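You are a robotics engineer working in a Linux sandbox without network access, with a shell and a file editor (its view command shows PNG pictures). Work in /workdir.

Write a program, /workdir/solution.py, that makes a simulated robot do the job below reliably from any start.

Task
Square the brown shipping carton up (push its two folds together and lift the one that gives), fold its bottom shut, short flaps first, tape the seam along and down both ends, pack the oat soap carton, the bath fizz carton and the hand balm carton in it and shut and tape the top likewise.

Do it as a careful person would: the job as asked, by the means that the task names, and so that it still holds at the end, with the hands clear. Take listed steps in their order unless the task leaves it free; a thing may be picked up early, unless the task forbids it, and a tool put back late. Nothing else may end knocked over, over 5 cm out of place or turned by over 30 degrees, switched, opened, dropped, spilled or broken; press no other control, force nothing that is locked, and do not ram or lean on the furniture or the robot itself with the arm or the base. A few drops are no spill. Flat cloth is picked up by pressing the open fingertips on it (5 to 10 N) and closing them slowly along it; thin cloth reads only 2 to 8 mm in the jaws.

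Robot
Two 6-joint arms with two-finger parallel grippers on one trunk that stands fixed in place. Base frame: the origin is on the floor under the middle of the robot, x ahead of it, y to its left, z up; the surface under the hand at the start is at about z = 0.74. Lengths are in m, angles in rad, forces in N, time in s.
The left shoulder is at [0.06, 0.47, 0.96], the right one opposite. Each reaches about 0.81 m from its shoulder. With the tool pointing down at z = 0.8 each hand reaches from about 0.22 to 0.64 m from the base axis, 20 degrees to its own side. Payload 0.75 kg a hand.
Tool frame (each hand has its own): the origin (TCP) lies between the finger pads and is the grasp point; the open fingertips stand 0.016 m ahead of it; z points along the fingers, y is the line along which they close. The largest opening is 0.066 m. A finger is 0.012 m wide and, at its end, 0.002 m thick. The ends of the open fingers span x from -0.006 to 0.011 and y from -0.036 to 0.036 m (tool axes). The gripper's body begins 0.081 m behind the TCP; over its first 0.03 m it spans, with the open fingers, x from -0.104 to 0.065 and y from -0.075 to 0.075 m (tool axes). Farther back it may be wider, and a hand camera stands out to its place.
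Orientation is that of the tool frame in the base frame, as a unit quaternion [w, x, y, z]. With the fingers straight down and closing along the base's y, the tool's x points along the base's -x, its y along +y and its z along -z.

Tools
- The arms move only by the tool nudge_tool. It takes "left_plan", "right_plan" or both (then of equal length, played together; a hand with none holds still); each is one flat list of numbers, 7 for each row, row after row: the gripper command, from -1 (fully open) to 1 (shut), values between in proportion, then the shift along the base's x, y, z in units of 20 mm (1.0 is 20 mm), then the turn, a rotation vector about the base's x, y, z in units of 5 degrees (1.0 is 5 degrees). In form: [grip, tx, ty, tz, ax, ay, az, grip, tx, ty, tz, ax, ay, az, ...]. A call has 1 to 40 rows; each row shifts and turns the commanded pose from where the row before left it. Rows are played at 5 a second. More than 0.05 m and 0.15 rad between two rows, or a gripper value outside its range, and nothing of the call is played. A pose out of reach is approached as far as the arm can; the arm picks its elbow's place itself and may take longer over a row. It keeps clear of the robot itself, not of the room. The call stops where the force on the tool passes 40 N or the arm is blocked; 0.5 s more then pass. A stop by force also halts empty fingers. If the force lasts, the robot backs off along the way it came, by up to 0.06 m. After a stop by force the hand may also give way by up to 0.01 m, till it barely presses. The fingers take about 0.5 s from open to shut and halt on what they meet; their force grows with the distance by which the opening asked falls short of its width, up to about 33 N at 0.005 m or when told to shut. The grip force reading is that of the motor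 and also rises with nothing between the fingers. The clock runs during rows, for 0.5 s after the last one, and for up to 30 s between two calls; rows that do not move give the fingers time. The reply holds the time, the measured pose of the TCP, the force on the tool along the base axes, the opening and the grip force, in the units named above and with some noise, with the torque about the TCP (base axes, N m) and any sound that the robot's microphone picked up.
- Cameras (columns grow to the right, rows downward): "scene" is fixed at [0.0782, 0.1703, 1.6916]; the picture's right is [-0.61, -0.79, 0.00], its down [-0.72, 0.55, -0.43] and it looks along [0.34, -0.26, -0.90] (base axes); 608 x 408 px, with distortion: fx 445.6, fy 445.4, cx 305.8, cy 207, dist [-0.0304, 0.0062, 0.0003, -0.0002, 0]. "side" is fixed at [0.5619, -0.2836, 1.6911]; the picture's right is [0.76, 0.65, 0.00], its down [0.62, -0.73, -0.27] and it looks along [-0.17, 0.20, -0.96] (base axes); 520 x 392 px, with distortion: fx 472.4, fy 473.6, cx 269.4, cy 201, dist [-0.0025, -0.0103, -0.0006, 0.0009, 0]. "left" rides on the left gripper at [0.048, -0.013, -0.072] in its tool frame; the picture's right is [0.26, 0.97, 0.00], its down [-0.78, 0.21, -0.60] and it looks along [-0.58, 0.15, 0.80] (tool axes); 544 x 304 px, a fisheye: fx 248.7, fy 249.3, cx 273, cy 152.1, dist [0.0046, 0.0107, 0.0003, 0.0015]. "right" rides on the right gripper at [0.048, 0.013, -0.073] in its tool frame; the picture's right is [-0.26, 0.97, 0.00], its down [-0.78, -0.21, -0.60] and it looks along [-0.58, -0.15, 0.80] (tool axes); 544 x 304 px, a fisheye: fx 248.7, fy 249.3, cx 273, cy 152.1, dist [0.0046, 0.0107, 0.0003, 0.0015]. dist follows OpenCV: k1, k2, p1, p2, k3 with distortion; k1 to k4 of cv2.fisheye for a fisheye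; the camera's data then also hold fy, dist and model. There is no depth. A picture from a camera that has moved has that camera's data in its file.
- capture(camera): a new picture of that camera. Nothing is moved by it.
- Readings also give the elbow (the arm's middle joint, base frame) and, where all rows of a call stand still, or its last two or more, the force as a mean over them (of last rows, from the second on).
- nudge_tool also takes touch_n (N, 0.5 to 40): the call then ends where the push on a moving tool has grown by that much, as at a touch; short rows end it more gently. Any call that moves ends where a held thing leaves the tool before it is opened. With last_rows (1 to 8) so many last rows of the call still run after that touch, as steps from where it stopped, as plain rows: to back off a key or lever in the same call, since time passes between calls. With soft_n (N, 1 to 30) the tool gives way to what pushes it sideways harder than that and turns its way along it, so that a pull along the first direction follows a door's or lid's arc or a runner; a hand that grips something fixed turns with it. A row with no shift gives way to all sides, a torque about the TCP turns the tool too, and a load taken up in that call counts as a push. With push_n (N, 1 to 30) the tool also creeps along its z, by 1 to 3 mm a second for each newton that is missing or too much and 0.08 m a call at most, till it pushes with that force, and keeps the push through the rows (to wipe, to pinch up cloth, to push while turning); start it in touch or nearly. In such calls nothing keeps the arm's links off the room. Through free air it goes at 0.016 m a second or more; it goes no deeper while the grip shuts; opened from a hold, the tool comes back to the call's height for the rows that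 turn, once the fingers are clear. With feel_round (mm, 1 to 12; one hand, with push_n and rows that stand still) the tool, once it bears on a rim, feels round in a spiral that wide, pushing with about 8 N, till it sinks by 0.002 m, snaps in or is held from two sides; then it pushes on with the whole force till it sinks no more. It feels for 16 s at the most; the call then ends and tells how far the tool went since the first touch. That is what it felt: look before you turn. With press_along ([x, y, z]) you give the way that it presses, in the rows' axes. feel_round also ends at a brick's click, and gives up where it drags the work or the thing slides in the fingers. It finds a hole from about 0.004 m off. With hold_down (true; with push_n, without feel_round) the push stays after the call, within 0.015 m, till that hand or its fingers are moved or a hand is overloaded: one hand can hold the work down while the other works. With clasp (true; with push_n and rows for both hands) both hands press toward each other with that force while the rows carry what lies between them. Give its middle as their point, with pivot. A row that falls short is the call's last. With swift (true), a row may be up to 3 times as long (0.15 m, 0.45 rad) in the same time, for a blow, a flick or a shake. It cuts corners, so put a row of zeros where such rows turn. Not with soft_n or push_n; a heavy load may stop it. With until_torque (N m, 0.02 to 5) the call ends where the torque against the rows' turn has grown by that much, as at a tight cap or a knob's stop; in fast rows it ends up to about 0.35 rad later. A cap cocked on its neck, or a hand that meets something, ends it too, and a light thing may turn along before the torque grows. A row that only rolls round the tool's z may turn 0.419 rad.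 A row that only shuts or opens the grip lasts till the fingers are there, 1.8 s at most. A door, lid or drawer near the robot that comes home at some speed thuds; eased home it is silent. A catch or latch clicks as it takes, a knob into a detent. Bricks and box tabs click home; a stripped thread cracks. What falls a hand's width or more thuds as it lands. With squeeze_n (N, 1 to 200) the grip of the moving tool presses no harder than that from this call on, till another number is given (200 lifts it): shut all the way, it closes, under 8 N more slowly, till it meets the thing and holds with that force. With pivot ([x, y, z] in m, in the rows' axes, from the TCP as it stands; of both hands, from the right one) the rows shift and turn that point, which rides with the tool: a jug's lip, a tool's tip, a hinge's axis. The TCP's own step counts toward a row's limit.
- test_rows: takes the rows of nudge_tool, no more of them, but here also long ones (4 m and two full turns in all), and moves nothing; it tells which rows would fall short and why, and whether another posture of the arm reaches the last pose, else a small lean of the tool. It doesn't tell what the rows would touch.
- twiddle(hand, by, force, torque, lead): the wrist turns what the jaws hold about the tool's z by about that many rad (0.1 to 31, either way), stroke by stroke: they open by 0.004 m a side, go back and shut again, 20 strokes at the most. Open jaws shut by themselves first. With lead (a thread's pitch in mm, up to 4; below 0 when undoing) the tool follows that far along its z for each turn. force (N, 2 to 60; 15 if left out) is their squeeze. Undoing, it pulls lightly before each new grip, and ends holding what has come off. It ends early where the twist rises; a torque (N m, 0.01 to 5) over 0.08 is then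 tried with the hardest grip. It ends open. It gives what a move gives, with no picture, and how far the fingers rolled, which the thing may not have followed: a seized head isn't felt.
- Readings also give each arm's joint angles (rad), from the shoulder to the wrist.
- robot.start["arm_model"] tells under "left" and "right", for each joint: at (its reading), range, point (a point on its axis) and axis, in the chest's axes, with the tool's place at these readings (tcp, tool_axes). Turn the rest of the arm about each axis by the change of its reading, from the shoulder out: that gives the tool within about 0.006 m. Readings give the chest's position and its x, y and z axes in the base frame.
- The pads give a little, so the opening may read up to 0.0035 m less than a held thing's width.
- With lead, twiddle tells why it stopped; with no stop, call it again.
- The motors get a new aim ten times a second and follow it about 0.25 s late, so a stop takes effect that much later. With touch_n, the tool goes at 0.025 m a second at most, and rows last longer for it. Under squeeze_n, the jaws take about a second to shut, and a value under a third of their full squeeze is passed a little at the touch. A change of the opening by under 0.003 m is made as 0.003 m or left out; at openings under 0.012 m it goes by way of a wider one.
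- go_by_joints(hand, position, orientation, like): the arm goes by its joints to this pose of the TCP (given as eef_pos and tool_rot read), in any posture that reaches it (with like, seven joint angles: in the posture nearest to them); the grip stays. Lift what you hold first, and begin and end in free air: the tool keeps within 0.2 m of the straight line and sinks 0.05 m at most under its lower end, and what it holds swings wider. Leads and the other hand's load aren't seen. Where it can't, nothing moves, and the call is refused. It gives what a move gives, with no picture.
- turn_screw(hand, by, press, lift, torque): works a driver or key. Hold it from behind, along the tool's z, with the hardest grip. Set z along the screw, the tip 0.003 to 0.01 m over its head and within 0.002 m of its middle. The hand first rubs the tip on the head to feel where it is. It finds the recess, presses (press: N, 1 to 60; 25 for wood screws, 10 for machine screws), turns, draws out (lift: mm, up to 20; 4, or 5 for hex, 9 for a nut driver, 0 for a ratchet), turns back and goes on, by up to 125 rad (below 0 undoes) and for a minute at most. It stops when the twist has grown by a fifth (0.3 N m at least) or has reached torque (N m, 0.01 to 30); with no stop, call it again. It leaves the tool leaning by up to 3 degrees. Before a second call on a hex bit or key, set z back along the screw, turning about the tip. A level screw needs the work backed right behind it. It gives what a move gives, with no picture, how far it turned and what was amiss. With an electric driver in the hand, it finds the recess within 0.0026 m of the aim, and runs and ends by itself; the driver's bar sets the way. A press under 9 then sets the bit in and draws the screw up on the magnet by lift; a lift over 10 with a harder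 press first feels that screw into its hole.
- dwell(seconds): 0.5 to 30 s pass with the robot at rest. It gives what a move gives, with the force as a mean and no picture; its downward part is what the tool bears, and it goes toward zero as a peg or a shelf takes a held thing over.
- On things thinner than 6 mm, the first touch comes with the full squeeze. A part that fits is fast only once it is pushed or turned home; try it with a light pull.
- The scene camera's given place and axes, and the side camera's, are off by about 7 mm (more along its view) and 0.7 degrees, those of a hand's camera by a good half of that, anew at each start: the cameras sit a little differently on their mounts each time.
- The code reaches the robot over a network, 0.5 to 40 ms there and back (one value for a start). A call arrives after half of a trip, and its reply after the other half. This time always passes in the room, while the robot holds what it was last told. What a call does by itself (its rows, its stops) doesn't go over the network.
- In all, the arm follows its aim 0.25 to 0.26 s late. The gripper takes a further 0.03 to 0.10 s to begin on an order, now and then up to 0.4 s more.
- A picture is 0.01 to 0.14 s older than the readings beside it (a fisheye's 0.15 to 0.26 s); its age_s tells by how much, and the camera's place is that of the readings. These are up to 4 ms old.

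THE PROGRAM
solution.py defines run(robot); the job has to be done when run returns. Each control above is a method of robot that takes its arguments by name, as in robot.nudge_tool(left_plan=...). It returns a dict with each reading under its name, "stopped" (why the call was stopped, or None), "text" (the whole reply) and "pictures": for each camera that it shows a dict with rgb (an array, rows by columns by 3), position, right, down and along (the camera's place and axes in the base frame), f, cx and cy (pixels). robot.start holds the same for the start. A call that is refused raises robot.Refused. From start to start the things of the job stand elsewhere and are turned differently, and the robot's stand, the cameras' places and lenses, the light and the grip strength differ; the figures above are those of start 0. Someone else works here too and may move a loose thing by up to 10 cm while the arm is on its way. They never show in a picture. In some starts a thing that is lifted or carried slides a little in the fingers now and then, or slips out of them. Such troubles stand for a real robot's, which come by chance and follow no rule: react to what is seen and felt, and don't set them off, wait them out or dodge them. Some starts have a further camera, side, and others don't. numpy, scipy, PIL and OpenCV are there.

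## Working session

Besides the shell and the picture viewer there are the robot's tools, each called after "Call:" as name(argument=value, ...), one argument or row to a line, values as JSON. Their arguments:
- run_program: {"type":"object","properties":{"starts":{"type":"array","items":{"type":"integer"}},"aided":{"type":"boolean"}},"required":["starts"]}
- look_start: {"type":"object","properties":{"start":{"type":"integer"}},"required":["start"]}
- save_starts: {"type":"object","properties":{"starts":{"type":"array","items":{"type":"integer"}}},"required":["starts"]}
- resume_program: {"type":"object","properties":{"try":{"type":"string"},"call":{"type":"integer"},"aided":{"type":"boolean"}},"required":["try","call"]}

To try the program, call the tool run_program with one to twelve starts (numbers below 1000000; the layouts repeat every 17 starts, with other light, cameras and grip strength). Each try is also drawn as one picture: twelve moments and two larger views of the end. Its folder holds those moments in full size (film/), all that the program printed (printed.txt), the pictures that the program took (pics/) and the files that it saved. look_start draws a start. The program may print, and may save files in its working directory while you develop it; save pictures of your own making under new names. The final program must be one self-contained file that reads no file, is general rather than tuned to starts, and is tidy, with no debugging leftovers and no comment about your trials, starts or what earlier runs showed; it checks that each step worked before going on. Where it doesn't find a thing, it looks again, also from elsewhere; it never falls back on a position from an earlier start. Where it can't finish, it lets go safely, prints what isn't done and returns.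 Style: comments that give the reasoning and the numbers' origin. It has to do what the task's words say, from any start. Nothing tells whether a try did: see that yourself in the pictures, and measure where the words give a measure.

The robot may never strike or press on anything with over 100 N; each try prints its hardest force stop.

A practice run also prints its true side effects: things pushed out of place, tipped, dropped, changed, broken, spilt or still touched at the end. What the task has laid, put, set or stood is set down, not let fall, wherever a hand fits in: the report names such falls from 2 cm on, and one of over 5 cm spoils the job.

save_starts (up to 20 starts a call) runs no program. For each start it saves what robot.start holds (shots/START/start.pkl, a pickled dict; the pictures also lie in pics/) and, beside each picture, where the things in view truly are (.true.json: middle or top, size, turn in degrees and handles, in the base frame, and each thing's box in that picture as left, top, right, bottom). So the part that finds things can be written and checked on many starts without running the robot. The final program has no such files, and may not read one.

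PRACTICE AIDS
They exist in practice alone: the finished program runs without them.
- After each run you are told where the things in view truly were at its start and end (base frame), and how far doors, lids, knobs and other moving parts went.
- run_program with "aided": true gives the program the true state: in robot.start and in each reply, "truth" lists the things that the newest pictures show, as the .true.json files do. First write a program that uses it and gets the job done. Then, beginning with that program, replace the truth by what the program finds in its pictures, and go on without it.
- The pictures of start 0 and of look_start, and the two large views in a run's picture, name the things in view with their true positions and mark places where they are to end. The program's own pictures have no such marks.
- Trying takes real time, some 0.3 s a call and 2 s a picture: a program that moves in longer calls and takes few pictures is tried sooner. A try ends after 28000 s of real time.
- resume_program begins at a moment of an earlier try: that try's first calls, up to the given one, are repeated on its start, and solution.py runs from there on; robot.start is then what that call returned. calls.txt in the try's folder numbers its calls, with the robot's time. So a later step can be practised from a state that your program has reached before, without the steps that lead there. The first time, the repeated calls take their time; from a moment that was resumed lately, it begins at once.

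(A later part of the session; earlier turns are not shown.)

Call:
run_program(
  starts=[154,155,156,157,158,159,160,161,162,163,164,165],
  aided=true,
)

```text
start 154: the program ran to its end; ended at 1459 s after 1015 calls; force stops 0; side effects: none; picture: runs/106_start154/film.png
truly, at the start (base frame, m): brown shipping carton middle [0.395, -0.142, 0.742], turned -52.0 degrees; oat soap carton middle [0.567, 0.205, 0.764], turned 145.0 degrees; brown shipping carton inside top [0.36, -0.17, 0.818], turned -52.0 degrees; bath fizz carton middle [0.507, 0.147, 0.768], turned 145.0 degrees; hand balm carton middle [0.465, 0.078, 0.765], turned 145.0 degrees; brown shipping carton back bottom flap middle [0.417, -0.315, 0.751], turned to 0.0 degrees (shut 90.0, open 0.0); brown shipping carton front bottom flap middle [0.325, -0.197, 0.742], turned to 0.0 degrees (shut 90.0, open 0.0); brown shipping carton back wall middle [0.487, -0.261, 0.751], turned to 178.0 degrees (shut 90.0, open 0.0); brown shipping carton left bottom flap middle [0.306, -0.167, 0.748], turned to 0.0 degrees (shut 90.0, open 0.0); brown shipping carton left wall middle [0.373, -0.115, 0.748], turned to 2.0 degrees (shut 90.0, open 0.0); brown shipping carton right bottom flap middle [0.442, -0.341, 0.744], turned to -0.0 degrees (shut 90.0, open 0.0); brown shipping carton right wall middle [0.509, -0.288, 0.744], turned to 2.0 degrees (shut 90.0, open 0.0); brown shipping carton back top flap middle [0.557, -0.206, 0.751], turned to 0.0 degrees (shut 90.0, open 0.0); brown shipping carton front top flap middle [0.465, -0.088, 0.742], turned to 0.0 degrees (shut 90.0, open 0.0); brown shipping carton left top flap middle [0.44, -0.062, 0.748], turned to 0.0 degrees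 (shut 90.0, open 0.0); green work board middle [0.513, 0.145, 0.744], turned 145.0 degrees
truly, at the end (base frame, m): brown shipping carton middle [0.429, -0.082, 0.792], turned -37.0 degrees; oat soap carton middle [0.38, -0.106, 0.762], turned -126.0 degrees; brown shipping carton inside top [0.383, -0.143, 0.748], turned -37.0 degrees; bath fizz carton middle [0.418, -0.15, 0.766], turned -126.0 degrees; hand balm carton middle [0.386, -0.135, 0.799], turned -125.0 degrees; brown shipping carton back top flap middle [0.365, -0.178, 0.843], turned to 90.3 degrees (shut 90.0, open 0.0); brown shipping carton back wall middle [0.342, -0.209, 0.792], turned to 92.3 degrees (shut 90.0, open 0.0); brown shipping carton right top flap middle [0.444, -0.19, 0.838], turned to 91.1 degrees (shut 90.0, open 0.0); brown shipping carton right wall middle [0.475, -0.212, 0.792], turned to 87.7 degrees (shut 90.0, open 0.0); red tape gun middle [0.5, -0.614, 0.769], turned 6.0 degrees; brown shipping carton left top flap middle [0.327, -0.1, 0.837], turned to 93.4 degrees (shut 90.0, open 0.0); brown shipping carton front top flap middle [0.406, -0.113, 0.843], turned to 90.4 degrees (shut 90.0, open 0.0); brown shipping carton back bottom flap middle [0.365, -0.178, 0.742], turned to 90.0 degrees (shut 90.0, open 0.0)
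truly, parts that move: brown shipping carton back bottom flap turns from 90 (shut) to 0 (open) degrees: 0 at the start, 0 to 90.4 on the way, 90 at the end; brown shipping carton front bottom flap turns from 90 (shut) to 0 (open) degrees: 0 at the start, 0 to 90.4 on the way, 90 at the end; brown shipping carton back wall turns from 90 (shut) to 0 (open) degrees: 178 at the start, 45 to 178 on the way, 92.3 at the end; brown shipping carton left bottom flap turns from 90 (shut) to 0 (open) degrees: 0 at the start, 0 to 159 on the way, 89.7 at the end; brown shipping carton left wall turns from 90 (shut) to 0 (open) degrees: 2 at the start, 2 to 135 on the way, 87.7 at the end; brown shipping carton right bottom flap turns from 90 (shut) to 0 (open) degrees: -0 at the start, -0 to 157.9 on the way, 89.8 at the end; brown shipping carton right wall turns from 90 (shut) to 0 (open) degrees: 2 at the start, 2 to 135 on the way, 87.7 at the end; brown shipping carton back top flap turns from 90 (shut) to 0 (open) degrees: 0 at the start, -2 to 90.4 on the way, 90.3 at the end
[#601 t872] Trouble while packing the bath fizz carton: the bath fizz carton slipped out of the left hand
[#714 t1010] Trouble while packing the bath fizz carton: cannot find the bath fizz carton
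[#1014 t1459] The carton is packed and taped shut.
calls 1014 t 1459 wall 1555

start 155: the program ran to its end; ended at 1672 s after 1075 calls; force stops 0; side effects: none; picture: runs/106_start155/film.png
truly, at the start (base frame, m): brown shipping carton middle [0.308, -0.238, 0.742], turned -69.0 degrees; oat soap carton middle [0.34, 0.063, 0.764], turned -76.0 degrees; brown shipping carton inside top [0.267, -0.254, 0.818], turned -69.0 degrees; bath fizz carton middle [0.423, 0.069, 0.768], turned -76.0 degrees; hand balm carton middle [0.499, 0.093, 0.765], turned -76.0 degrees; green work board middle [0.42, 0.073, 0.744], turned -76.0 degrees; brown shipping carton back top flap middle [0.444, -0.347, 0.751], turned to 0.0 degrees (shut 90.0, open 0.0); brown shipping carton back wall middle [0.361, -0.378, 0.751], turned to 178.0 degrees (shut 90.0, open 0.0); brown shipping carton right wall middle [0.374, -0.411, 0.744], turned to 2.0 degrees (shut 90.0, open 0.0); brown shipping carton back bottom flap middle [0.278, -0.409, 0.751], turned to 0.0 degrees (shut 90.0, open 0.0); brown shipping carton left top flap middle [0.376, -0.175, 0.748], turned to 0.0 degrees (shut 90.0, open 0.0); brown shipping carton right bottom flap middle [0.294, -0.441, 0.744], turned to -0.0 degrees (shut 90.0, open 0.0); carton leaflet middle [0.664, -0.302, 0.873], turned -95.0 degrees; brown shipping carton front top flap middle [0.392, -0.207, 0.742], turned to 0.0 degrees (shut 90.0, open 0.0); brown shipping carton left wall middle [0.296, -0.205, 0.748], turned to 2.0 degrees (shut 90.0, open 0.0); brown shipping carton front bottom flap middle [0.225, -0.269, 0.742], turned to 0.0 degrees (shut 90.0, open 0.0)
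truly, at the end (base frame, m): brown shipping carton middle [0.425, -0.106, 0.792], turned -34.0 degrees; oat soap carton middle [0.375, -0.133, 0.762], turned -124.0 degrees; brown shipping carton inside top [0.382, -0.169, 0.748], turned -34.0 degrees; bath fizz carton middle [0.414, -0.176, 0.766], turned -123.0 degrees; hand balm carton middle [0.384, -0.164, 0.799], turned 57.0 degrees; red tape gun middle [0.332, -0.621, 0.769], turned 6.0 degrees; brown shipping carton back top flap middle [0.362, -0.203, 0.843], turned to 90.3 degrees (shut 90.0, open 0.0); brown shipping carton back wall middle [0.341, -0.234, 0.792], turned to 91.0 degrees (shut 90.0, open 0.0); brown shipping carton right top flap middle [0.444, -0.212, 0.839], turned to 90.9 degrees (shut 90.0, open 0.0); brown shipping carton right wall middle [0.476, -0.233, 0.792], turned to 89.0 degrees (shut 90.0, open 0.0); brown shipping carton left top flap middle [0.322, -0.128, 0.838], turned to 91.3 degrees (shut 90.0, open 0.0); brown shipping carton front top flap middle [0.404, -0.137, 0.843], turned to 90.4 degrees (shut 90.0, open 0.0); brown shipping carton back bottom flap middle [0.362, -0.203, 0.742], turned to 90.0 degrees (shut 90.0, open 0.0); brown shipping carton right bottom flap middle [0.444, -0.212, 0.745], turned to 89.7 degrees (shut 90.0, open 0.0); brown shipping carton left wall middle [0.29, -0.107, 0.792], turned to 89.0 degrees (shut 90.0, open 0.0); brown shipping carton left bottom flap middle [0.322, -0.128, 0.745], turned to 89.7 degrees (shut 90.0, open 0.0)
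truly, parts that move: brown shipping carton back top flap turns from 90 (shut) to 0 (open) degrees: 0 at the start, -1 to 90.5 on the way, 90.3 at the end; brown shipping carton back wall turns from 90 (shut) to 0 (open) degrees: 178 at the start, 45 to 178 on the way, 91 at the end; brown shipping carton right wall turns from 90 (shut) to 0 (open) degrees: 2 at the start, 2 to 135 on the way, 89 at the end; brown shipping carton back bottom flap turns from 90 (shut) to 0 (open) degrees: 0 at the start, 0 to 90.6 on the way, 90 at the end; brown shipping carton left top flap turns from 90 (shut) to 0 (open) degrees: 0 at the start, -0.8 to 156.2 on the way, 91.3 at the end; brown shipping carton right bottom flap turns from 90 (shut) to 0 (open) degrees: -0 at the start, -0 to 158.2 on the way, 89.7 at the end; brown shipping carton front top flap turns from 90 (shut) to 0 (open) degrees: 0 at the start, -0.2 to 90.5 on the way, 90.4 at the end; brown shipping carton left wall turns from 90 (shut) to 0 (open) degrees: 2 at the start, 2 to 135 on the way, 89 at the end
[#484 t773] Trouble while packing the oat soap carton: the oat soap carton was not where it had been seen
[#516 t816] Trouble while packing the oat soap carton: the oat soap carton slipped out of the right hand
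[#962 t1506] Trouble while closing its top: the tape gun slipped out of the right hand
[#1073 t1672] The carton is packed and taped shut.
calls 1073 t 1672 wall 1733

start 156: the program ran to its end; ended at 1386 s after 924 calls; force stops 0; side effects: none; picture: runs/106_start156/film.png
truly, at the start (base frame, m): brown shipping carton middle [0.438, -0.175, 0.742], turned -111.0 degrees; oat soap carton middle [0.607, 0.169, 0.764], turned 93.0 degrees; brown shipping carton inside top [0.396, -0.159, 0.818], turned -111.0 degrees; bath fizz carton middle [0.524, 0.18, 0.768], turned 93.0 degrees; hand balm carton middle [0.444, 0.17, 0.765], turned 93.0 degrees; brown shipping carton left bottom flap middle [0.372, -0.111, 0.748], turned to 0.0 degrees (shut 90.0, open 0.0); brown shipping carton front bottom flap middle [0.355, -0.142, 0.742], turned to 0.0 degrees (shut 90.0, open 0.0); brown shipping carton left wall middle [0.451, -0.142, 0.748], turned to 2.0 degrees (shut 90.0, open 0.0); brown shipping carton back bottom flap middle [0.3, -0.282, 0.751], turned to 0.0 degrees (shut 90.0, open 0.0); brown shipping carton back wall middle [0.383, -0.314, 0.751], turned to 178.0 degrees (shut 90.0, open 0.0); brown shipping carton left top flap middle [0.53, -0.173, 0.748], turned to 0.0 degrees (shut 90.0, open 0.0); brown shipping carton front top flap middle [0.52, -0.208, 0.742], turned to 0.0 degrees (shut 90.0, open 0.0); brown shipping carton back top flap middle [0.466, -0.347, 0.751], turned to 0.0 degrees (shut 90.0, open 0.0); green work board middle [0.526, 0.175, 0.744], turned 93.0 degrees; carton leaflet middle [0.715, -0.208, 0.873], turned -79.0 degrees
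truly, at the end (base frame, m): brown shipping carton middle [0.434, -0.08, 0.792], turned -36.0 degrees; oat soap carton middle [0.383, -0.108, 0.762], turned -125.0 degrees; bath fizz carton middle [0.423, -0.146, 0.766], turned 56.0 degrees; hand balm carton middle [0.388, -0.135, 0.799], turned -125.0 degrees; brown shipping carton back top flap middle [0.369, -0.175, 0.843], turned to 90.3 degrees (shut 90.0, open 0.0); brown shipping carton back wall middle [0.346, -0.206, 0.792], turned to 91.2 degrees (shut 90.0, open 0.0); brown shipping carton left top flap middle [0.331, -0.099, 0.838], turned to 91.5 degrees (shut 90.0, open 0.0); brown shipping carton front top flap middle [0.412, -0.111, 0.843], turned to 90.4 degrees (shut 90.0, open 0.0); brown shipping carton back bottom flap middle [0.369, -0.175, 0.742], turned to 90.0 degrees (shut 90.0, open 0.0); red tape gun middle [0.594, -0.598, 0.769], turned 11.0 degrees
truly, parts that move: brown shipping carton left bottom flap turns from 90 (shut) to 0 (open) degrees: 0 at the start, 0 to 160.5 on the way, 89.7 at the end; brown shipping carton front bottom flap turns from 90 (shut) to 0 (open) degrees: 0 at the start, -1.8 to 90.6 on the way, 90 at the end; brown shipping carton left wall turns from 90 (shut) to 0 (open) degrees: 2 at the start, 2 to 135 on the way, 88.8 at the end; brown shipping carton back bottom flap turns from 90 (shut) to 0 (open) degrees: 0 at the start, -1.1 to 90.5 on the way, 90 at the end; brown shipping carton back wall turns from 90 (shut) to 0 (open) degrees: 178 at the start, 45 to 178 on the way, 91.2 at the end; brown shipping carton left top flap turns from 90 (shut) to 0 (open) degrees: 0 at the start, -0.8 to 158.3 on the way, 91.5 at the end; brown shipping carton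 front top flap turns from 90 (shut) to 0 (open) degrees: 0 at the start, 0 to 90.4 on the way, 90.4 at the end; brown shipping carton back top flap turns from 90 (shut) to 0 (open) degrees: 0 at the start, -3.1 to 90.4 on the way, 90.3 at the end
[#485 t745] Trouble while packing the oat soap carton: the oat soap carton was not where it had been seen
[#923 t1386] The carton is packed and taped shut.
calls 923 t 1386 wall 1462

start 157: the program ran to its end; ended at 1318 s after 869 calls; force stops 0; side effects: none; picture: runs/106_start157/film.png
truly, at the start (base frame, m): oat soap carton middle [0.487, 0.091, 0.764], turned 71.0 degrees; brown shipping carton inside top [0.448, -0.212, 0.818], turned -84.0 degrees; bath fizz carton middle [0.414, 0.132, 0.768], turned 71.0 degrees; hand balm carton middle [0.337, 0.153, 0.765], turned 71.0 degrees; brown shipping carton left bottom flap middle [0.404, -0.181, 0.748], turned to 0.0 degrees (shut 90.0, open 0.0); brown shipping carton front bottom flap middle [0.404, -0.216, 0.742], turned to 0.0 degrees (shut 90.0, open 0.0); brown shipping carton left wall middle [0.489, -0.172, 0.748], turned to 2.0 degrees (shut 90.0, open 0.0); brown shipping carton back bottom flap middle [0.418, -0.365, 0.751], turned to 0.0 degrees (shut 90.0, open 0.0); brown shipping carton back wall middle [0.507, -0.357, 0.751], turned to 178.0 degrees (shut 90.0, open 0.0); brown shipping carton left top flap middle [0.573, -0.164, 0.748], turned to 0.0 degrees (shut 90.0, open 0.0); brown shipping carton right bottom flap middle [0.425, -0.4, 0.744], turned to -0.0 degrees (shut 90.0, open 0.0); brown shipping carton front top flap middle [0.581, -0.199, 0.742], turned to 0.0 degrees (shut 90.0, open 0.0); brown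 shipping carton right wall middle [0.51, -0.392, 0.744], turned to 2.0 degrees (shut 90.0, open 0.0); green work board middle [0.414, 0.127, 0.744], turned 71.0 degrees; brown shipping carton back top flap middle [0.595, -0.348, 0.751], turned to 0.0 degrees (shut 90.0, open 0.0); brown shipping carton right top flap middle [0.594, -0.383, 0.744], turned to -0.0 degrees (shut 90.0, open 0.0)
truly, at the end (base frame, m): brown shipping carton middle [0.435, -0.077, 0.792], turned -36.0 degrees; oat soap carton middle [0.378, -0.099, 0.763], turned -125.0 degrees; bath fizz carton middle [0.417, -0.143, 0.766], turned 54.0 degrees; hand balm carton middle [0.381, -0.133, 0.799], turned 53.0 degrees; brown shipping carton back top flap middle [0.363, -0.168, 0.843], turned to 90.2 degrees (shut 90.0, open 0.0); red tape gun middle [0.441, -0.61, 0.769], turned 6.0 degrees; brown shipping carton back wall middle [0.341, -0.198, 0.792], turned to 88.3 degrees (shut 90.0, open 0.0); brown shipping carton right top flap middle [0.448, -0.18, 0.839], turned to 90.0 degrees (shut 90.0, open 0.0); brown shipping carton right wall middle [0.478, -0.203, 0.792], turned to 91.7 degrees (shut 90.0, open 0.0); brown shipping carton left top flap middle [0.327, -0.095, 0.839], turned to 90.0 degrees (shut 90.0, open 0.0); brown shipping carton front top flap middle [0.412, -0.108, 0.843], turned to 90.3 degrees (shut 90.0, open 0.0); brown shipping carton back bottom flap middle [0.363, -0.168, 0.742], turned to 90.0 degrees (shut 90.0, open 0.0)
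truly, parts that move: brown shipping carton left bottom flap turns from 90 (shut) to 0 (open) degrees: 0 at the start, 0 to 158 on the way, 89.7 at the end; brown shipping carton front bottom flap turns from 90 (shut) to 0 (open) degrees: 0 at the start, 0 to 90.3 on the way, 90 at the end; brown shipping carton left wall turns from 90 (shut) to 0 (open) degrees: 2 at the start, 2 to 135 on the way, 91.7 at the end; brown shipping carton back bottom flap turns from 90 (shut) to 0 (open) degrees: 0 at the start, 0 to 90.4 on the way, 90 at the end; brown shipping carton back wall turns from 90 (shut) to 0 (open) degrees: 178 at the start, 45 to 178 on the way, 88.3 at the end; brown shipping carton left top flap turns from 90 (shut) to 0 (open) degrees: 0 at the start, -0.9 to 155.8 on the way, 90 at the end; brown shipping carton right bottom flap turns from 90 (shut) to 0 (open) degrees: -0 at the start, -0 to 160.1 on the way, 89.8 at the end; brown shipping carton front top flap turns from 90 (shut) to 0 (open) degrees: 0 at the start, -1.4 to 90.3 on the way, 90.3 at the end
[#869 t1318] The carton is packed and taped shut.
calls 869 t 1318 wall 1438

start 158: the program ran to its end; ended at 1564 s after 1029 calls; force stops 0; side effects: none; picture: runs/106_start158/film.png
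truly, at the start (base frame, m): oat soap carton middle [0.558, 0.116, 0.764], turned 107.0 degrees; brown shipping carton inside top [0.454, -0.197, 0.818], turned -85.0 degrees; bath fizz carton middle [0.475, 0.106, 0.768], turned 107.0 degrees; hand balm carton middle [0.4, 0.078, 0.765], turned 107.0 degrees; brown shipping carton front bottom flap middle [0.41, -0.201, 0.742], turned to 0.0 degrees (shut 90.0, open 0.0); brown shipping carton back bottom flap middle [0.423, -0.351, 0.751], turned to 0.0 degrees (shut 90.0, open 0.0); brown shipping carton left bottom flap middle [0.411, -0.166, 0.748], turned to 0.0 degrees (shut 90.0, open 0.0); brown shipping carton right bottom flap middle [0.43, -0.385, 0.744], turned to -0.0 degrees (shut 90.0, open 0.0); brown shipping carton back wall middle [0.511, -0.343, 0.751], turned to 178.0 degrees (shut 90.0, open 0.0); brown shipping carton left wall middle [0.496, -0.159, 0.748], turned to 2.0 degrees (shut 90.0, open 0.0); green work board middle [0.478, 0.102, 0.744], turned 107.0 degrees; brown shipping carton right wall middle [0.514, -0.378, 0.744], turned to 2.0 degrees (shut 90.0, open 0.0); brown shipping carton front top flap middle [0.587, -0.186, 0.742], turned to 0.0 degrees (shut 90.0, open 0.0); brown shipping carton left top flap middle [0.58, -0.151, 0.748], turned to 0.0 degrees (shut 90.0, open 0.0); brown shipping carton back top flap middle [0.6, -0.335, 0.751], turned to 0.0 degrees (shut 90.0, open 0.0); brown shipping carton right top flap middle [0.599, -0.371, 0.744], turned to -0.0 degrees (shut 90.0, open 0.0)
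truly, at the end (base frame, m): brown shipping carton middle [0.431, -0.076, 0.792], turned -35.0 degrees; oat soap carton middle [0.378, -0.1, 0.762], turned -124.0 degrees; brown shipping carton inside top [0.387, -0.139, 0.748], turned -35.0 degrees; bath fizz carton middle [0.42, -0.14, 0.766], turned -125.0 degrees; hand balm carton middle [0.386, -0.132, 0.799], turned -124.0 degrees; brown shipping carton back top flap middle [0.368, -0.173, 0.843], turned to 90.4 degrees (shut 90.0, open 0.0); brown shipping carton back wall middle [0.346, -0.204, 0.792], turned to 91.5 degrees (shut 90.0, open 0.0); brown shipping carton right top flap middle [0.449, -0.183, 0.838], turned to 92.0 degrees (shut 90.0, open 0.0); brown shipping carton right wall middle [0.48, -0.205, 0.792], turned to 88.5 degrees (shut 90.0, open 0.0); brown shipping carton left top flap middle [0.329, -0.097, 0.838], turned to 92.5 degrees (shut 90.0, open 0.0); brown shipping carton front top flap middle [0.409, -0.108, 0.843], turned to 90.4 degrees (shut 90.0, open 0.0); brown shipping carton back bottom flap middle [0.368, -0.173, 0.742], turned to 90.0 degrees (shut 90.0, open 0.0); brown shipping carton right bottom flap middle [0.449, -0.183, 0.745], turned to 89.7 degrees (shut 90.0, open 0.0); brown shipping carton left wall middle [0.297, -0.076, 0.792], turned to 88.5 degrees (shut 90.0, open 0.0)
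truly, parts that move: brown shipping carton front bottom flap turns from 90 (shut) to 0 (open) degrees: 0 at the start, 0 to 90.6 on the way, 90 at the end; brown shipping carton back bottom flap turns from 90 (shut) to 0 (open) degrees: 0 at the start, 0 to 90.5 on the way, 90 at the end; brown shipping carton left bottom flap turns from 90 (shut) to 0 (open) degrees: 0 at the start, 0 to 159.2 on the way, 89.7 at the end; brown shipping carton right bottom flap turns from 90 (shut) to 0 (open) degrees: -0 at the start, -0 to 160.2 on the way, 89.7 at the end; brown shipping carton back wall turns from 90 (shut) to 0 (open) degrees: 178 at the start, 45 to 178 on the way, 91.5 at the end; brown shipping carton left wall turns from 90 (shut) to 0 (open) degrees: 2 at the start, 2 to 135 on the way, 88.5 at the end; brown shipping carton right wall turns from 90 (shut) to 0 (open) degrees: 2 at the start, 2 to 135 on the way, 88.5 at the end; brown shipping carton front top flap turns from 90 (shut) to 0 (open) degrees: 0 at the start, -3.2 to 90.4 on the way, 90.4 at the end
[#694 t1036] Trouble while packing the hand balm carton: the hand balm carton slipped out of the right hand
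[#871 t1292] Trouble while closing its top: the tape gun slipped out of the right hand
[#1027 t1564] The carton is packed and taped shut.
calls 1027 t 1564 wall 1661

start 159: the program ran to its end; ended at 1386 s after 901 calls; force stops 0; side effects: none; picture: runs/106_start159/film.png
truly, at the start (base frame, m): brown shipping carton middle [0.362, -0.246, 0.742], turned -79.0 degrees; oat soap carton middle [0.33, 0.123, 0.764], turned -120.0 degrees; brown shipping carton inside top [0.318, -0.255, 0.818], turned -79.0 degrees; bath fizz carton middle [0.393, 0.069, 0.768], turned -120.0 degrees; hand balm carton middle [0.465, 0.032, 0.765], turned -120.0 degrees; green work board middle [0.394, 0.074, 0.744], turned -120.0 degrees; brown shipping carton back wall middle [0.391, -0.393, 0.751], turned to 178.0 degrees (shut 90.0, open 0.0); brown shipping carton back top flap middle [0.478, -0.376, 0.751], turned to 0.0 degrees (shut 90.0, open 0.0); brown shipping carton back bottom flap middle [0.304, -0.41, 0.751], turned to 0.0 degrees (shut 90.0, open 0.0); brown shipping carton left top flap middle [0.438, -0.195, 0.748], turned to 0.0 degrees (shut 90.0, open 0.0); brown shipping carton left wall middle [0.355, -0.211, 0.748], turned to 2.0 degrees (shut 90.0, open 0.0); brown shipping carton left bottom flap middle [0.272, -0.228, 0.748], turned to 0.0 degrees (shut 90.0, open 0.0); brown shipping carton front top flap middle [0.449, -0.229, 0.742], turned to 0.0 degrees (shut 90.0, open 0.0); carton leaflet middle [0.665, -0.308, 0.873], turned -90.0 degrees; brown shipping carton front bottom flap middle [0.275, -0.263, 0.742], turned to 0.0 degrees (shut 90.0, open 0.0); red tape gun middle [0.512, -0.656, 0.769], turned 2.0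 degrees
truly, at the end (base frame, m): brown shipping carton middle [0.438, -0.083, 0.792], turned -36.0 degrees; oat soap carton middle [0.386, -0.107, 0.762], turned 55.0 degrees; brown shipping carton inside top [0.393, -0.145, 0.748], turned -36.0 degrees; bath fizz carton middle [0.423, -0.151, 0.766], turned -125.0 degrees; hand balm carton middle [0.393, -0.136, 0.799], turned -125.0 degrees; brown shipping carton back top flap middle [0.373, -0.178, 0.843], turned to 90.3 degrees (shut 90.0, open 0.0); brown shipping carton back wall middle [0.35, -0.208, 0.792], turned to 91.2 degrees (shut 90.0, open 0.0); brown shipping carton right top flap middle [0.453, -0.189, 0.839], turned to 90.7 degrees (shut 90.0, open 0.0); brown shipping carton left top flap middle [0.335, -0.101, 0.839], turned to 90.9 degrees (shut 90.0, open 0.0); brown shipping carton front top flap middle [0.416, -0.113, 0.843], turned to 90.4 degrees (shut 90.0, open 0.0); brown shipping carton back bottom flap middle [0.373, -0.178, 0.742], turned to 90.0 degrees (shut 90.0, open 0.0); red tape gun middle [0.529, -0.654, 0.769], turned 3.0 degrees; carton leaflet middle [0.665, -0.308, 0.873], turned -90.0 degrees; brown shipping carton left wall middle [0.304, -0.08, 0.792], turned to 88.8 degrees (shut 90.0, open 0.0)
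truly, parts that move: brown shipping carton back wall turns from 90 (shut) to 0 (open) degrees: 178 at the start, 45 to 178 on the way, 91.2 at the end; brown shipping carton back top flap turns from 90 (shut) to 0 (open) degrees: 0 at the start, -1.2 to 90.4 on the way, 90.3 at the end; brown shipping carton back bottom flap turns from 90 (shut) to 0 (open) degrees: 0 at the start, 0 to 90.5 on the way, 90 at the end; brown shipping carton left top flap turns from 90 (shut) to 0 (open) degrees: 0 at the start, -0.8 to 157.1 on the way, 90.9 at the end; brown shipping carton left wall turns from 90 (shut) to 0 (open) degrees: 2 at the start, 2 to 135 on the way, 88.8 at the end; brown shipping carton left bottom flap turns from 90 (shut) to 0 (open) degrees: 0 at the start, 0 to 155.7 on the way, 89.7 at the end; brown shipping carton front top flap turns from 90 (shut) to 0 (open) degrees: 0 at the start, -0.1 to 90.4 on the way, 90.4 at the end; brown shipping carton front bottom flap turns from 90 (shut) to 0 (open) degrees: 0 at the start, 0 to 90.5 on the way, 90 at the end
[#901 t1386] The carton is packed and taped shut.
calls 901 t 1386 wall 1525

start 160: the program ran to its end; ended at 1365 s after 909 calls; force stops 0; side effects: none; picture: runs/106_start160/film.png
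truly, at the start (base frame, m): brown shipping carton middle [0.453, -0.164, 0.742], turned -102.0 degrees; oat soap carton middle [0.479, 0.094, 0.764], turned 75.0 degrees; brown shipping carton inside top [0.409, -0.155, 0.818], turned -102.0 degrees; bath fizz carton middle [0.404, 0.13, 0.768], turned 75.0 degrees; hand balm carton middle [0.325, 0.146, 0.765], turned 75.0 degrees; brown shipping carton back bottom flap middle [0.335, -0.292, 0.751], turned to 0.0 degrees (shut 90.0, open 0.0); brown shipping carton front bottom flap middle [0.366, -0.145, 0.742], turned to 0.0 degrees (shut 90.0, open 0.0); brown shipping carton left bottom flap middle [0.377, -0.112, 0.748], turned to 0.0 degrees (shut 90.0, open 0.0); brown shipping carton back wall middle [0.422, -0.31, 0.751], turned to 178.0 degrees (shut 90.0, open 0.0); brown shipping carton left wall middle [0.46, -0.13, 0.748], turned to 2.0 degrees (shut 90.0, open 0.0); brown shipping carton right bottom flap middle [0.331, -0.327, 0.744], turned to -0.0 degrees (shut 90.0, open 0.0); brown shipping carton right wall middle [0.414, -0.345, 0.744], turned to 2.0 degrees (shut 90.0, open 0.0); green work board middle [0.404, 0.125, 0.744], turned 75.0 degrees; brown shipping carton back top flap middle [0.508, -0.329, 0.751], turned to 0.0 degrees (shut 90.0, open 0.0); brown shipping carton front top flap middle [0.54, -0.183, 0.742], turned to 0.0 degrees (shut 90.0, open 0.0); brown shipping carton left top flap middle [0.543, -0.147, 0.748], turned to 0.0 degrees (shut 90.0, open 0.0)
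truly, at the end (base frame, m): brown shipping carton middle [0.434, -0.078, 0.792], turned -35.0 degrees; oat soap carton middle [0.383, -0.1, 0.762], turned -124.0 degrees; brown shipping carton inside top [0.39, -0.14, 0.748], turned -35.0 degrees; bath fizz carton middle [0.423, -0.142, 0.766], turned 55.0 degrees; hand balm carton middle [0.387, -0.135, 0.799], turned 56.0 degrees; brown shipping carton back top flap middle [0.371, -0.174, 0.843], turned to 90.3 degrees (shut 90.0, open 0.0); brown shipping carton back wall middle [0.349, -0.205, 0.792], turned to 91.7 degrees (shut 90.0, open 0.0); red tape gun middle [0.463, -0.606, 0.769], turned 10.0 degrees; brown shipping carton right top flap middle [0.451, -0.185, 0.838], turned to 91.1 degrees (shut 90.0, open 0.0); brown shipping carton right wall middle [0.483, -0.206, 0.792], turned to 88.3 degrees (shut 90.0, open 0.0); brown shipping carton left top flap middle [0.332, -0.098, 0.838], turned to 92.3 degrees (shut 90.0, open 0.0); brown shipping carton front top flap middle [0.412, -0.109, 0.843], turned to 90.4 degrees (shut 90.0, open 0.0); brown shipping carton back bottom flap middle [0.371, -0.174, 0.742], turned to 90.0 degrees (shut 90.0, open 0.0)
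truly, parts that move: brown shipping carton back bottom flap turns from 90 (shut) to 0 (open) degrees: 0 at the start, 0 to 90.4 on the way, 90 at the end; brown shipping carton front bottom flap turns from 90 (shut) to 0 (open) degrees: 0 at the start, 0 to 90.4 on the way, 90 at the end; brown shipping carton left bottom flap turns from 90 (shut) to 0 (open) degrees: 0 at the start, 0 to 158 on the way, 89.7 at the end; brown shipping carton back wall turns from 90 (shut) to 0 (open) degrees: 178 at the start, 45 to 178 on the way, 91.7 at the end; brown shipping carton left wall turns from 90 (shut) to 0 (open) degrees: 2 at the start, 2 to 135 on the way, 88.3 at the end; brown shipping carton right bottom flap turns from 90 (shut) to 0 (open) degrees: -0 at the start, -0 to 158.1 on the way, 89.8 at the end; brown shipping carton right wall turns from 90 (shut) to 0 (open) degrees: 2 at the start, 2 to 135 on the way, 88.3 at the end; brown shipping carton back top flap turns from 90 (shut) to 0 (open) degrees: 0 at the start, -0.1 to 90.5 on the way, 90.3 at the end
[#549 t819] Trouble while packing the bath fizz carton: the bath fizz carton was not where it had been seen
[#909 t1365] The carton is packed and taped shut.
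calls 909 t 1365 wall 1495

start 161: the program ran to its end; ended at 1385 s after 928 calls; force stops 0; side effects: none; picture: runs/106_start161/film.png
truly, at the start (base frame, m): brown shipping carton middle [0.401, -0.083, 0.742], turned -76.0 degrees; oat soap carton middle [0.41, 0.243, 0.764], turned -52.0 degrees; brown shipping carton inside top [0.358, -0.094, 0.818], turned -76.0 degrees; bath fizz carton middle [0.484, 0.281, 0.768], turned -52.0 degrees; hand balm carton middle [0.545, 0.334, 0.765], turned -52.0 degrees; brown shipping carton left bottom flap middle [0.31, -0.069, 0.748], turned to 0.0 degrees (shut 90.0, open 0.0); brown shipping carton front bottom flap middle [0.315, -0.104, 0.742], turned to 0.0 degrees (shut 90.0, open 0.0); brown shipping carton left wall middle [0.392, -0.049, 0.748], turned to 2.0 degrees (shut 90.0, open 0.0); brown shipping carton back bottom flap middle [0.351, -0.25, 0.751], turned to 0.0 degrees (shut 90.0, open 0.0); brown shipping carton left top flap middle [0.475, -0.028, 0.748], turned to 0.0 degrees (shut 90.0, open 0.0); brown shipping carton back wall middle [0.437, -0.228, 0.751], turned to 178.0 degrees (shut 90.0, open 0.0); brown shipping carton front top flap middle [0.487, -0.062, 0.742], turned to 0.0 degrees (shut 90.0, open 0.0); brown shipping carton right bottom flap middle [0.363, -0.283, 0.744], turned to -0.0 degrees (shut 90.0, open 0.0); brown shipping carton right wall middle [0.446, -0.263, 0.744], turned to 2.0 degrees (shut 90.0, open 0.0); green work board middle [0.48, 0.284, 0.744], turned -52.0 degrees; brown shipping carton back top flap middle [0.523, -0.207, 0.751], turned to 0.0 degrees (shut 90.0, open 0.0)
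truly, at the end (base frame, m): brown shipping carton middle [0.434, -0.089, 0.792], turned -37.0 degrees; oat soap carton middle [0.382, -0.113, 0.762], turned 55.0 degrees; brown shipping carton inside top [0.388, -0.15, 0.748], turned -37.0 degrees; bath fizz carton middle [0.423, -0.154, 0.766], turned -127.0 degrees; hand balm carton middle [0.389, -0.143, 0.799], turned -126.0 degrees; brown shipping carton back top flap middle [0.368, -0.184, 0.843], turned to 90.3 degrees (shut 90.0, open 0.0); red tape gun middle [0.478, -0.495, 0.769], turned 23.0 degrees; brown shipping carton back wall middle [0.346, -0.215, 0.792], turned to 92.0 degrees (shut 90.0, open 0.0); brown shipping carton right top flap middle [0.448, -0.197, 0.839], turned to 90.8 degrees (shut 90.0, open 0.0); green work board middle [0.481, 0.287, 0.744], turned -52.0 degrees; brown shipping carton right wall middle [0.479, -0.219, 0.792], turned to 88.0 degrees (shut 90.0, open 0.0); brown shipping carton left top flap middle [0.331, -0.107, 0.838], turned to 92.0 degrees (shut 90.0, open 0.0); brown shipping carton front top flap middle [0.411, -0.119, 0.843], turned to 90.4 degrees (shut 90.0, open 0.0); brown shipping carton back bottom flap middle [0.368, -0.184, 0.742], turned to 90.0 degrees (shut 90.0, open 0.0); brown shipping carton left wall middle [0.3, -0.085, 0.792], turned to 88.0 degrees (shut 90.0, open 0.0)
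truly, parts that move: brown shipping carton left bottom flap turns from 90 (shut) to 0 (open) degrees: 0 at the start, 0 to 158.2 on the way, 89.7 at the end; brown shipping carton front bottom flap turns from 90 (shut) to 0 (open) degrees: 0 at the start, 0 to 90.5 on the way, 90 at the end; brown shipping carton left wall turns from 90 (shut) to 0 (open) degrees: 2 at the start, 2 to 135 on the way, 88 at the end; brown shipping carton back bottom flap turns from 90 (shut) to 0 (open) degrees: 0 at the start, 0 to 90.4 on the way, 90 at the end; brown shipping carton left top flap turns from 90 (shut) to 0 (open) degrees: 0 at the start, -1 to 159 on the way, 92 at the end; brown shipping carton back wall turns from 90 (shut) to 0 (open) degrees: 178 at the start, 45 to 178 on the way, 92 at the end; brown shipping carton front top flap turns from 90 (shut) to 0 (open) degrees: 0 at the start, -0.4 to 90.4 on the way, 90.4 at the end; brown shipping carton right bottom flap turns from 90 (shut) to 0 (open) degrees: -0 at the start, -0 to 156.6 on the way, 89.7 at the end
[#117 t161] Trouble while squaring the carton up: cannot find the carton
[#928 t1385] The carton is packed and taped shut.
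calls 928 t 1385 wall 1511

start 162: the program ran to its end; ended at 1286 s after 858 calls; force stops 0; side effects: none; picture: runs/106_start162/film.png
truly, at the start (base frame, m): brown shipping carton middle [0.43, -0.189, 0.742], turned -95.0 degrees; oat soap carton middle [0.419, 0.216, 0.764], turned 149.0 degrees; brown shipping carton inside top [0.386, -0.185, 0.818], turned -95.0 degrees; bath fizz carton middle [0.364, 0.153, 0.768], turned 149.0 degrees; hand balm carton middle [0.327, 0.082, 0.765], turned 149.0 degrees; brown shipping carton left bottom flap middle [0.349, -0.146, 0.748], turned to 0.0 degrees (shut 90.0, open 0.0); brown shipping carton front bottom flap middle [0.342, -0.181, 0.742], turned to 0.0 degrees (shut 90.0, open 0.0); brown shipping carton left wall middle [0.433, -0.154, 0.748], turned to 2.0 degrees (shut 90.0, open 0.0); brown shipping carton back bottom flap middle [0.327, -0.33, 0.751], turned to 0.0 degrees (shut 90.0, open 0.0); brown shipping carton back wall middle [0.416, -0.339, 0.751], turned to 178.0 degrees (shut 90.0, open 0.0); brown shipping carton left top flap middle [0.518, -0.162, 0.748], turned to 0.0 degrees (shut 90.0, open 0.0); green work board middle [0.369, 0.152, 0.744], turned 149.0 degrees; brown shipping carton front top flap middle [0.518, -0.198, 0.742], turned to 0.0 degrees (shut 90.0, open 0.0); brown shipping carton back top flap middle [0.504, -0.347, 0.751], turned to 0.0 degrees (shut 90.0, open 0.0); carton leaflet middle [0.692, -0.198, 0.873], turned -106.0 degrees
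truly, at the end (base frame, m): brown shipping carton middle [0.429, -0.078, 0.792], turned -37.0 degrees; oat soap carton middle [0.378, -0.102, 0.762], turned -126.0 degrees; brown shipping carton inside top [0.383, -0.139, 0.748], turned -37.0 degrees; bath fizz carton middle [0.417, -0.145, 0.766], turned -126.0 degrees; hand balm carton middle [0.384, -0.135, 0.799], turned 55.0 degrees; red tape gun middle [0.424, -0.572, 0.769], turned 0.0 degrees; brown shipping carton back top flap middle [0.365, -0.174, 0.843], turned to 90.2 degrees (shut 90.0, open 0.0); brown shipping carton back wall middle [0.342, -0.204, 0.792], turned to 92.4 degrees (shut 90.0, open 0.0); brown shipping carton right top flap middle [0.443, -0.186, 0.839], turned to 90.2 degrees (shut 90.0, open 0.0); brown shipping carton right wall middle [0.475, -0.208, 0.792], turned to 87.6 degrees (shut 90.0, open 0.0); brown shipping carton left top flap middle [0.327, -0.096, 0.839], turned to 90.5 degrees (shut 90.0, open 0.0); brown shipping carton front top flap middle [0.406, -0.108, 0.843], turned to 90.3 degrees (shut 90.0, open 0.0); brown shipping carton back bottom flap middle [0.365, -0.174, 0.742], turned to 90.0 degrees (shut 90.0, open 0.0); green work board middle [0.369, 0.152, 0.744], turned 149.0 degrees
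truly, parts that move: brown shipping carton left bottom flap turns from 90 (shut) to 0 (open) degrees: 0 at the start, 0 to 161.6 on the way, 89.7 at the end; brown shipping carton front bottom flap turns from 90 (shut) to 0 (open) degrees: 0 at the start, 0 to 90.5 on the way, 90 at the end; brown shipping carton left wall turns from 90 (shut) to 0 (open) degrees: 2 at the start, 2 to 135 on the way, 87.6 at the end; brown shipping carton back bottom flap turns from 90 (shut) to 0 (open) degrees: 0 at the start, 0 to 90.4 on the way, 90 at the end; brown shipping carton back wall turns from 90 (shut) to 0 (open) degrees: 178 at the start, 45 to 178 on the way, 92.4 at the end; brown shipping carton left top flap turns from 90 (shut) to 0 (open) degrees: 0 at the start, -0.3 to 159.3 on the way, 90.5 at the end; brown shipping carton front top flap turns from 90 (shut) to 0 (open) degrees: 0 at the start, -2.2 to 90.3 on the way, 90.3 at the end; brown shipping carton back top flap turns from 90 (shut) to 0 (open) degrees: 0 at the start, -2 to 90.4 on the way, 90.2 at the end
[#858 t1286] The carton is packed and taped shut.
calls 858 t 1286 wall 1384

start 163: the program ran to its end; ended at 1478 s after 991 calls; force stops 0; side effects: none; picture: runs/106_start163/film.png
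truly, at the start (base frame, m): brown shipping carton middle [0.441, -0.115, 0.742], turned -95.0 degrees; oat soap carton middle [0.345, 0.274, 0.764], turned -126.0 degrees; brown shipping carton inside top [0.396, -0.111, 0.819], turned -95.0 degrees; bath fizz carton middle [0.402, 0.214, 0.768], turned -126.0 degrees; hand balm carton middle [0.47, 0.171, 0.765], turned -126.0 degrees; green work board middle [0.403, 0.219, 0.744], turned -126.0 degrees; brown shipping carton left bottom flap middle [0.359, -0.073, 0.748], turned to 0.0 degrees (shut 90.0, open 0.0); brown shipping carton front bottom flap middle [0.352, -0.108, 0.742], turned to -0.0 degrees (shut 90.0, open 0.0); brown shipping carton back bottom flap middle [0.339, -0.257, 0.751], turned to 0.0 degrees (shut 90.0, open 0.0); brown shipping carton left wall middle [0.444, -0.08, 0.748], turned to 2.0 degrees (shut 90.0, open 0.0); brown shipping carton back wall middle [0.428, -0.265, 0.751], turned to 178.0 degrees (shut 90.0, open 0.0); brown shipping carton left top flap middle [0.528, -0.087, 0.748], turned to 0.0 degrees (shut 90.0, open 0.0); brown shipping carton front top flap middle [0.529, -0.123, 0.742], turned to -0.0 degrees (shut 90.0, open 0.0); brown shipping carton back top flap middle [0.516, -0.272, 0.751], turned to 0.0 degrees (shut 90.0, open 0.0)
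truly, at the end (base frame, m): brown shipping carton middle [0.43, -0.083, 0.792], turned -34.0 degrees; oat soap carton middle [0.384, -0.107, 0.762], turned -124.0 degrees; bath fizz carton middle [0.422, -0.148, 0.766], turned -123.0 degrees; hand balm carton middle [0.391, -0.136, 0.799], turned -123.0 degrees; brown shipping carton back top flap middle [0.369, -0.181, 0.843], turned to 90.3 degrees (shut 90.0, open 0.0); brown shipping carton back wall middle [0.348, -0.213, 0.792], turned to 92.0 degrees (shut 90.0, open 0.0); brown shipping carton right top flap middle [0.449, -0.19, 0.838], turned to 91.3 degrees (shut 90.0, open 0.0); red tape gun middle [0.518, -0.563, 0.769], turned 19.0 degrees; brown shipping carton right wall middle [0.481, -0.211, 0.792], turned to 88.0 degrees (shut 90.0, open 0.0); green work board middle [0.403, 0.219, 0.744], turned -126.0 degrees; brown shipping carton left top flap middle [0.329, -0.105, 0.837], turned to 93.6 degrees (shut 90.0, open 0.0); brown shipping carton front top flap middle [0.409, -0.115, 0.843], turned to 90.4 degrees (shut 90.0, open 0.0); brown shipping carton back bottom flap middle [0.369, -0.181, 0.742], turned to 90.0 degrees (shut 90.0, open 0.0); brown shipping carton left wall middle [0.297, -0.085, 0.792], turned to 88.0 degrees (shut 90.0, open 0.0)
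truly, parts that move: brown shipping carton left bottom flap turns from 90 (shut) to 0 (open) degrees: 0 at the start, 0 to 159.9 on the way, 89.7 at the end; brown shipping carton front bottom flap turns from 90 (shut) to 0 (open) degrees: -0 at the start, -2.1 to 90.5 on the way, 90 at the end; brown shipping carton back bottom flap turns from 90 (shut) to 0 (open) degrees: 0 at the start, -1.5 to 90.4 on the way, 90 at the end; brown shipping carton left wall turns from 90 (shut) to 0 (open) degrees: 2 at the start, 2 to 135 on the way, 88 at the end; brown shipping carton back wall turns from 90 (shut) to 0 (open) degrees: 178 at the start, 45 to 178 on the way, 92 at the end; brown shipping carton left top flap turns from 90 (shut) to 0 (open) degrees: 0 at the start, -0.6 to 161.6 on the way, 93.6 at the end; brown shipping carton front top flap turns from 90 (shut) to 0 (open) degrees: -0 at the start, -0.7 to 90.5 on the way, 90.4 at the end; brown shipping carton back top flap turns from 90 (shut) to 0 (open) degrees: 0 at the start, -3.8 to 90.6 on the way, 90.3 at the end
[#813 t1177] Trouble while closing its top: the tape was not heard to unwind
[#991 t1478] The carton is packed and taped shut.
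calls 991 t 1478 wall 1647

start 164: the program ran to its end; ended at 1440 s after 969 calls; force stops 0; side effects: none; picture: runs/106_start164/film.png
truly, at the start (base frame, m): oat soap carton middle [0.303, 0.085, 0.764], turned -73.0 degrees; brown shipping carton inside top [0.405, -0.139, 0.818], turned -120.0 degrees; bath fizz carton middle [0.386, 0.095, 0.768], turned -73.0 degrees; hand balm carton middle [0.46, 0.124, 0.765], turned -73.0 degrees; green work board middle [0.382, 0.1, 0.744], turned -73.0 degrees; brown shipping carton back bottom flap middle [0.292, -0.246, 0.751], turned to 0.0 degrees (shut 90.0, open 0.0); brown shipping carton back wall middle [0.369, -0.291, 0.751], turned to 178.0 degrees (shut 90.0, open 0.0); brown shipping carton right bottom flap middle [0.278, -0.278, 0.744], turned to -0.0 degrees (shut 90.0, open 0.0); brown shipping carton left bottom flap middle [0.388, -0.088, 0.748], turned to 0.0 degrees (shut 90.0, open 0.0); brown shipping carton right wall middle [0.351, -0.321, 0.744], turned to 2.0 degrees (shut 90.0, open 0.0); brown shipping carton front bottom flap middle [0.367, -0.117, 0.742], turned to 0.0 degrees (shut 90.0, open 0.0); brown shipping carton left wall middle [0.462, -0.131, 0.748], turned to 2.0 degrees (shut 90.0, open 0.0); brown shipping carton back top flap middle [0.445, -0.335, 0.751], turned to 0.0 degrees (shut 90.0, open 0.0); brown shipping carton right top flap middle [0.424, -0.364, 0.744], turned to -0.0 degrees (shut 90.0, open 0.0); brown shipping carton front top flap middle [0.521, -0.206, 0.742], turned to 0.0 degrees (shut 90.0, open 0.0); brown shipping carton left top flap middle [0.535, -0.173, 0.748], turned to 0.0 degrees (shut 90.0, open 0.0)
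truly, at the end (base frame, m): brown shipping carton middle [0.437, -0.079, 0.792], turned -37.0 degrees; oat soap carton middle [0.385, -0.104, 0.762], turned 53.0 degrees; brown shipping carton inside top [0.39, -0.14, 0.748], turned -37.0 degrees; bath fizz carton middle [0.423, -0.144, 0.766], turned -127.0 degrees; hand balm carton middle [0.386, -0.137, 0.799], turned 53.0 degrees; red tape gun middle [0.437, -0.557, 0.769], turned 5.0 degrees; brown shipping carton back top flap middle [0.367, -0.171, 0.843], turned to 90.7 degrees (shut 90.0, open 0.0); brown shipping carton back wall middle [0.344, -0.201, 0.792], turned to 90.2 degrees (shut 90.0, open 0.0); brown shipping carton right top flap middle [0.449, -0.185, 0.835], turned to 96.4 degrees (shut 90.0, open 0.0); brown shipping carton right wall middle [0.48, -0.208, 0.792], turned to 89.8 degrees (shut 90.0, open 0.0); brown shipping carton front top flap middle [0.414, -0.109, 0.843], turned to 90.7 degrees (shut 90.0, open 0.0); brown shipping carton left top flap middle [0.331, -0.095, 0.835], turned to 96.8 degrees (shut 90.0, open 0.0); brown shipping carton back bottom flap middle [0.367, -0.171, 0.742], turned to 90.0 degrees (shut 90.0, open 0.0); brown shipping carton right bottom flap middle [0.449, -0.184, 0.745], turned to 89.7 degrees (shut 90.0, open 0.0)
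truly, parts that move: brown shipping carton back bottom flap turns from 90 (shut) to 0 (open) degrees: 0 at the start, 0 to 90.8 on the way, 90 at the end; brown shipping carton back wall turns from 90 (shut) to 0 (open) degrees: 178 at the start, 45 to 178 on the way, 90.2 at the end; brown shipping carton right bottom flap turns from 90 (shut) to 0 (open) degrees: -0 at the start, -0 to 157.1 on the way, 89.7 at the end; brown shipping carton left bottom flap turns from 90 (shut) to 0 (open) degrees: 0 at the start, 0 to 161 on the way, 89.7 at the end; brown shipping carton right wall turns from 90 (shut) to 0 (open) degrees: 2 at the start, 2 to 135 on the way, 89.8 at the end; brown shipping carton front bottom flap turns from 90 (shut) to 0 (open) degrees: 0 at the start, 0 to 90.9 on the way, 90 at the end; brown shipping carton left wall turns from 90 (shut) to 0 (open) degrees: 2 at the start, 2 to 135 on the way, 89.8 at the end; brown shipping carton back top flap turns from 90 (shut) to 0 (open) degrees: 0 at the start, -3 to 90.8 on the way, 90.7 at the end
[#969 t1440] The carton is packed and taped shut.
calls 969 t 1440 wall 1581

start 165: the program ran to its end; ended at 1653 s after 1073 calls; force stops 0; side effects: none; picture: runs/106_start165/film.png
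truly, at the start (base frame, m): brown shipping carton middle [0.453, -0.174, 0.742], turned -102.0 degrees; oat soap carton middle [0.42, 0.045, 0.764], turned -25.0 degrees; brown shipping carton inside top [0.41, -0.165, 0.818], turned -102.0 degrees; bath fizz carton middle [0.468, 0.113, 0.768], turned -25.0 degrees; hand balm carton middle [0.497, 0.188, 0.765], turned -25.0 degrees; brown shipping carton front bottom flap middle [0.366, -0.156, 0.742], turned to 0.0 degrees (shut 90.0, open 0.0); brown shipping carton left bottom flap middle [0.377, -0.122, 0.748], turned to 0.0 degrees (shut 90.0, open 0.0); green work board middle [0.462, 0.114, 0.744], turned -25.0 degrees; brown shipping carton left wall middle [0.46, -0.14, 0.748], turned to 2.0 degrees (shut 90.0, open 0.0); brown shipping carton back bottom flap middle [0.335, -0.303, 0.751], turned to 0.0 degrees (shut 90.0, open 0.0); brown shipping carton back wall middle [0.422, -0.321, 0.751], turned to 178.0 degrees (shut 90.0, open 0.0); brown shipping carton left top flap middle [0.543, -0.157, 0.748], turned to 0.0 degrees (shut 90.0, open 0.0); brown shipping carton front top flap middle [0.54, -0.192, 0.742], turned to 0.0 degrees (shut 90.0, open 0.0); brown shipping carton back top flap middle [0.509, -0.339, 0.751], turned to 0.0 degrees (shut 90.0, open 0.0); carton leaflet middle [0.766, -0.213, 0.873], turned -106.0 degrees
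truly, at the end (base frame, m): brown shipping carton middle [0.431, -0.084, 0.792], turned -39.0 degrees; brown shipping carton inside top [0.383, -0.144, 0.748], turned -39.0 degrees; bath fizz carton middle [0.416, -0.148, 0.766], turned 52.0 degrees; hand balm carton middle [0.382, -0.138, 0.799], turned 53.0 degrees; brown shipping carton back top flap middle [0.363, -0.177, 0.843], turned to 90.2 degrees (shut 90.0, open 0.0); brown shipping carton back wall middle [0.339, -0.207, 0.792], turned to 92.2 degrees (shut 90.0, open 0.0); brown shipping carton front top flap middle [0.407, -0.114, 0.843], turned to 90.3 degrees (shut 90.0, open 0.0); brown shipping carton left top flap middle [0.329, -0.098, 0.839], turned to 90.1 degrees (shut 90.0, open 0.0); brown shipping carton back bottom flap middle [0.363, -0.177, 0.742], turned to 90.0 degrees (shut 90.0, open 0.0); red tape gun middle [0.562, -0.61, 0.769], turned 2.0 degrees
truly, parts that move: brown shipping carton front bottom flap turns from 90 (shut) to 0 (open) degrees: 0 at the start, 0 to 90.5 on the way, 90 at the end; brown shipping carton left bottom flap turns from 90 (shut) to 0 (open) degrees: 0 at the start, 0 to 160.3 on the way, 89.7 at the end; brown shipping carton left wall turns from 90 (shut) to 0 (open) degrees: 2 at the start, 2 to 135 on the way, 87.8 at the end; brown shipping carton back bottom flap turns from 90 (shut) to 0 (open) degrees: 0 at the start, 0 to 90.4 on the way, 90 at the end; brown shipping carton back wall turns from 90 (shut) to 0 (open) degrees: 178 at the start, 45 to 178 on the way, 92.2 at the end; brown shipping carton left top flap turns from 90 (shut) to 0 (open) degrees: 0 at the start, -0.6 to 157 on the way, 90.1 at the end; brown shipping carton front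 top flap turns from 90 (shut) to 0 (open) degrees: 0 at the start, -0.1 to 90.3 on the way, 90.3 at the end; brown shipping carton back top flap turns from 90 (shut) to 0 (open) degrees: 0 at the start, -1.4 to 90.4 on the way, 90.2 at the end
[#856 t1298] Trouble while closing its top: the tape was not heard to be cut
[#911 t1375] The tape does not cover the seam and both ends.
[#1073 t1653] The carton is packed and taped shut.
calls 1073 t 1653 wall 1825
```

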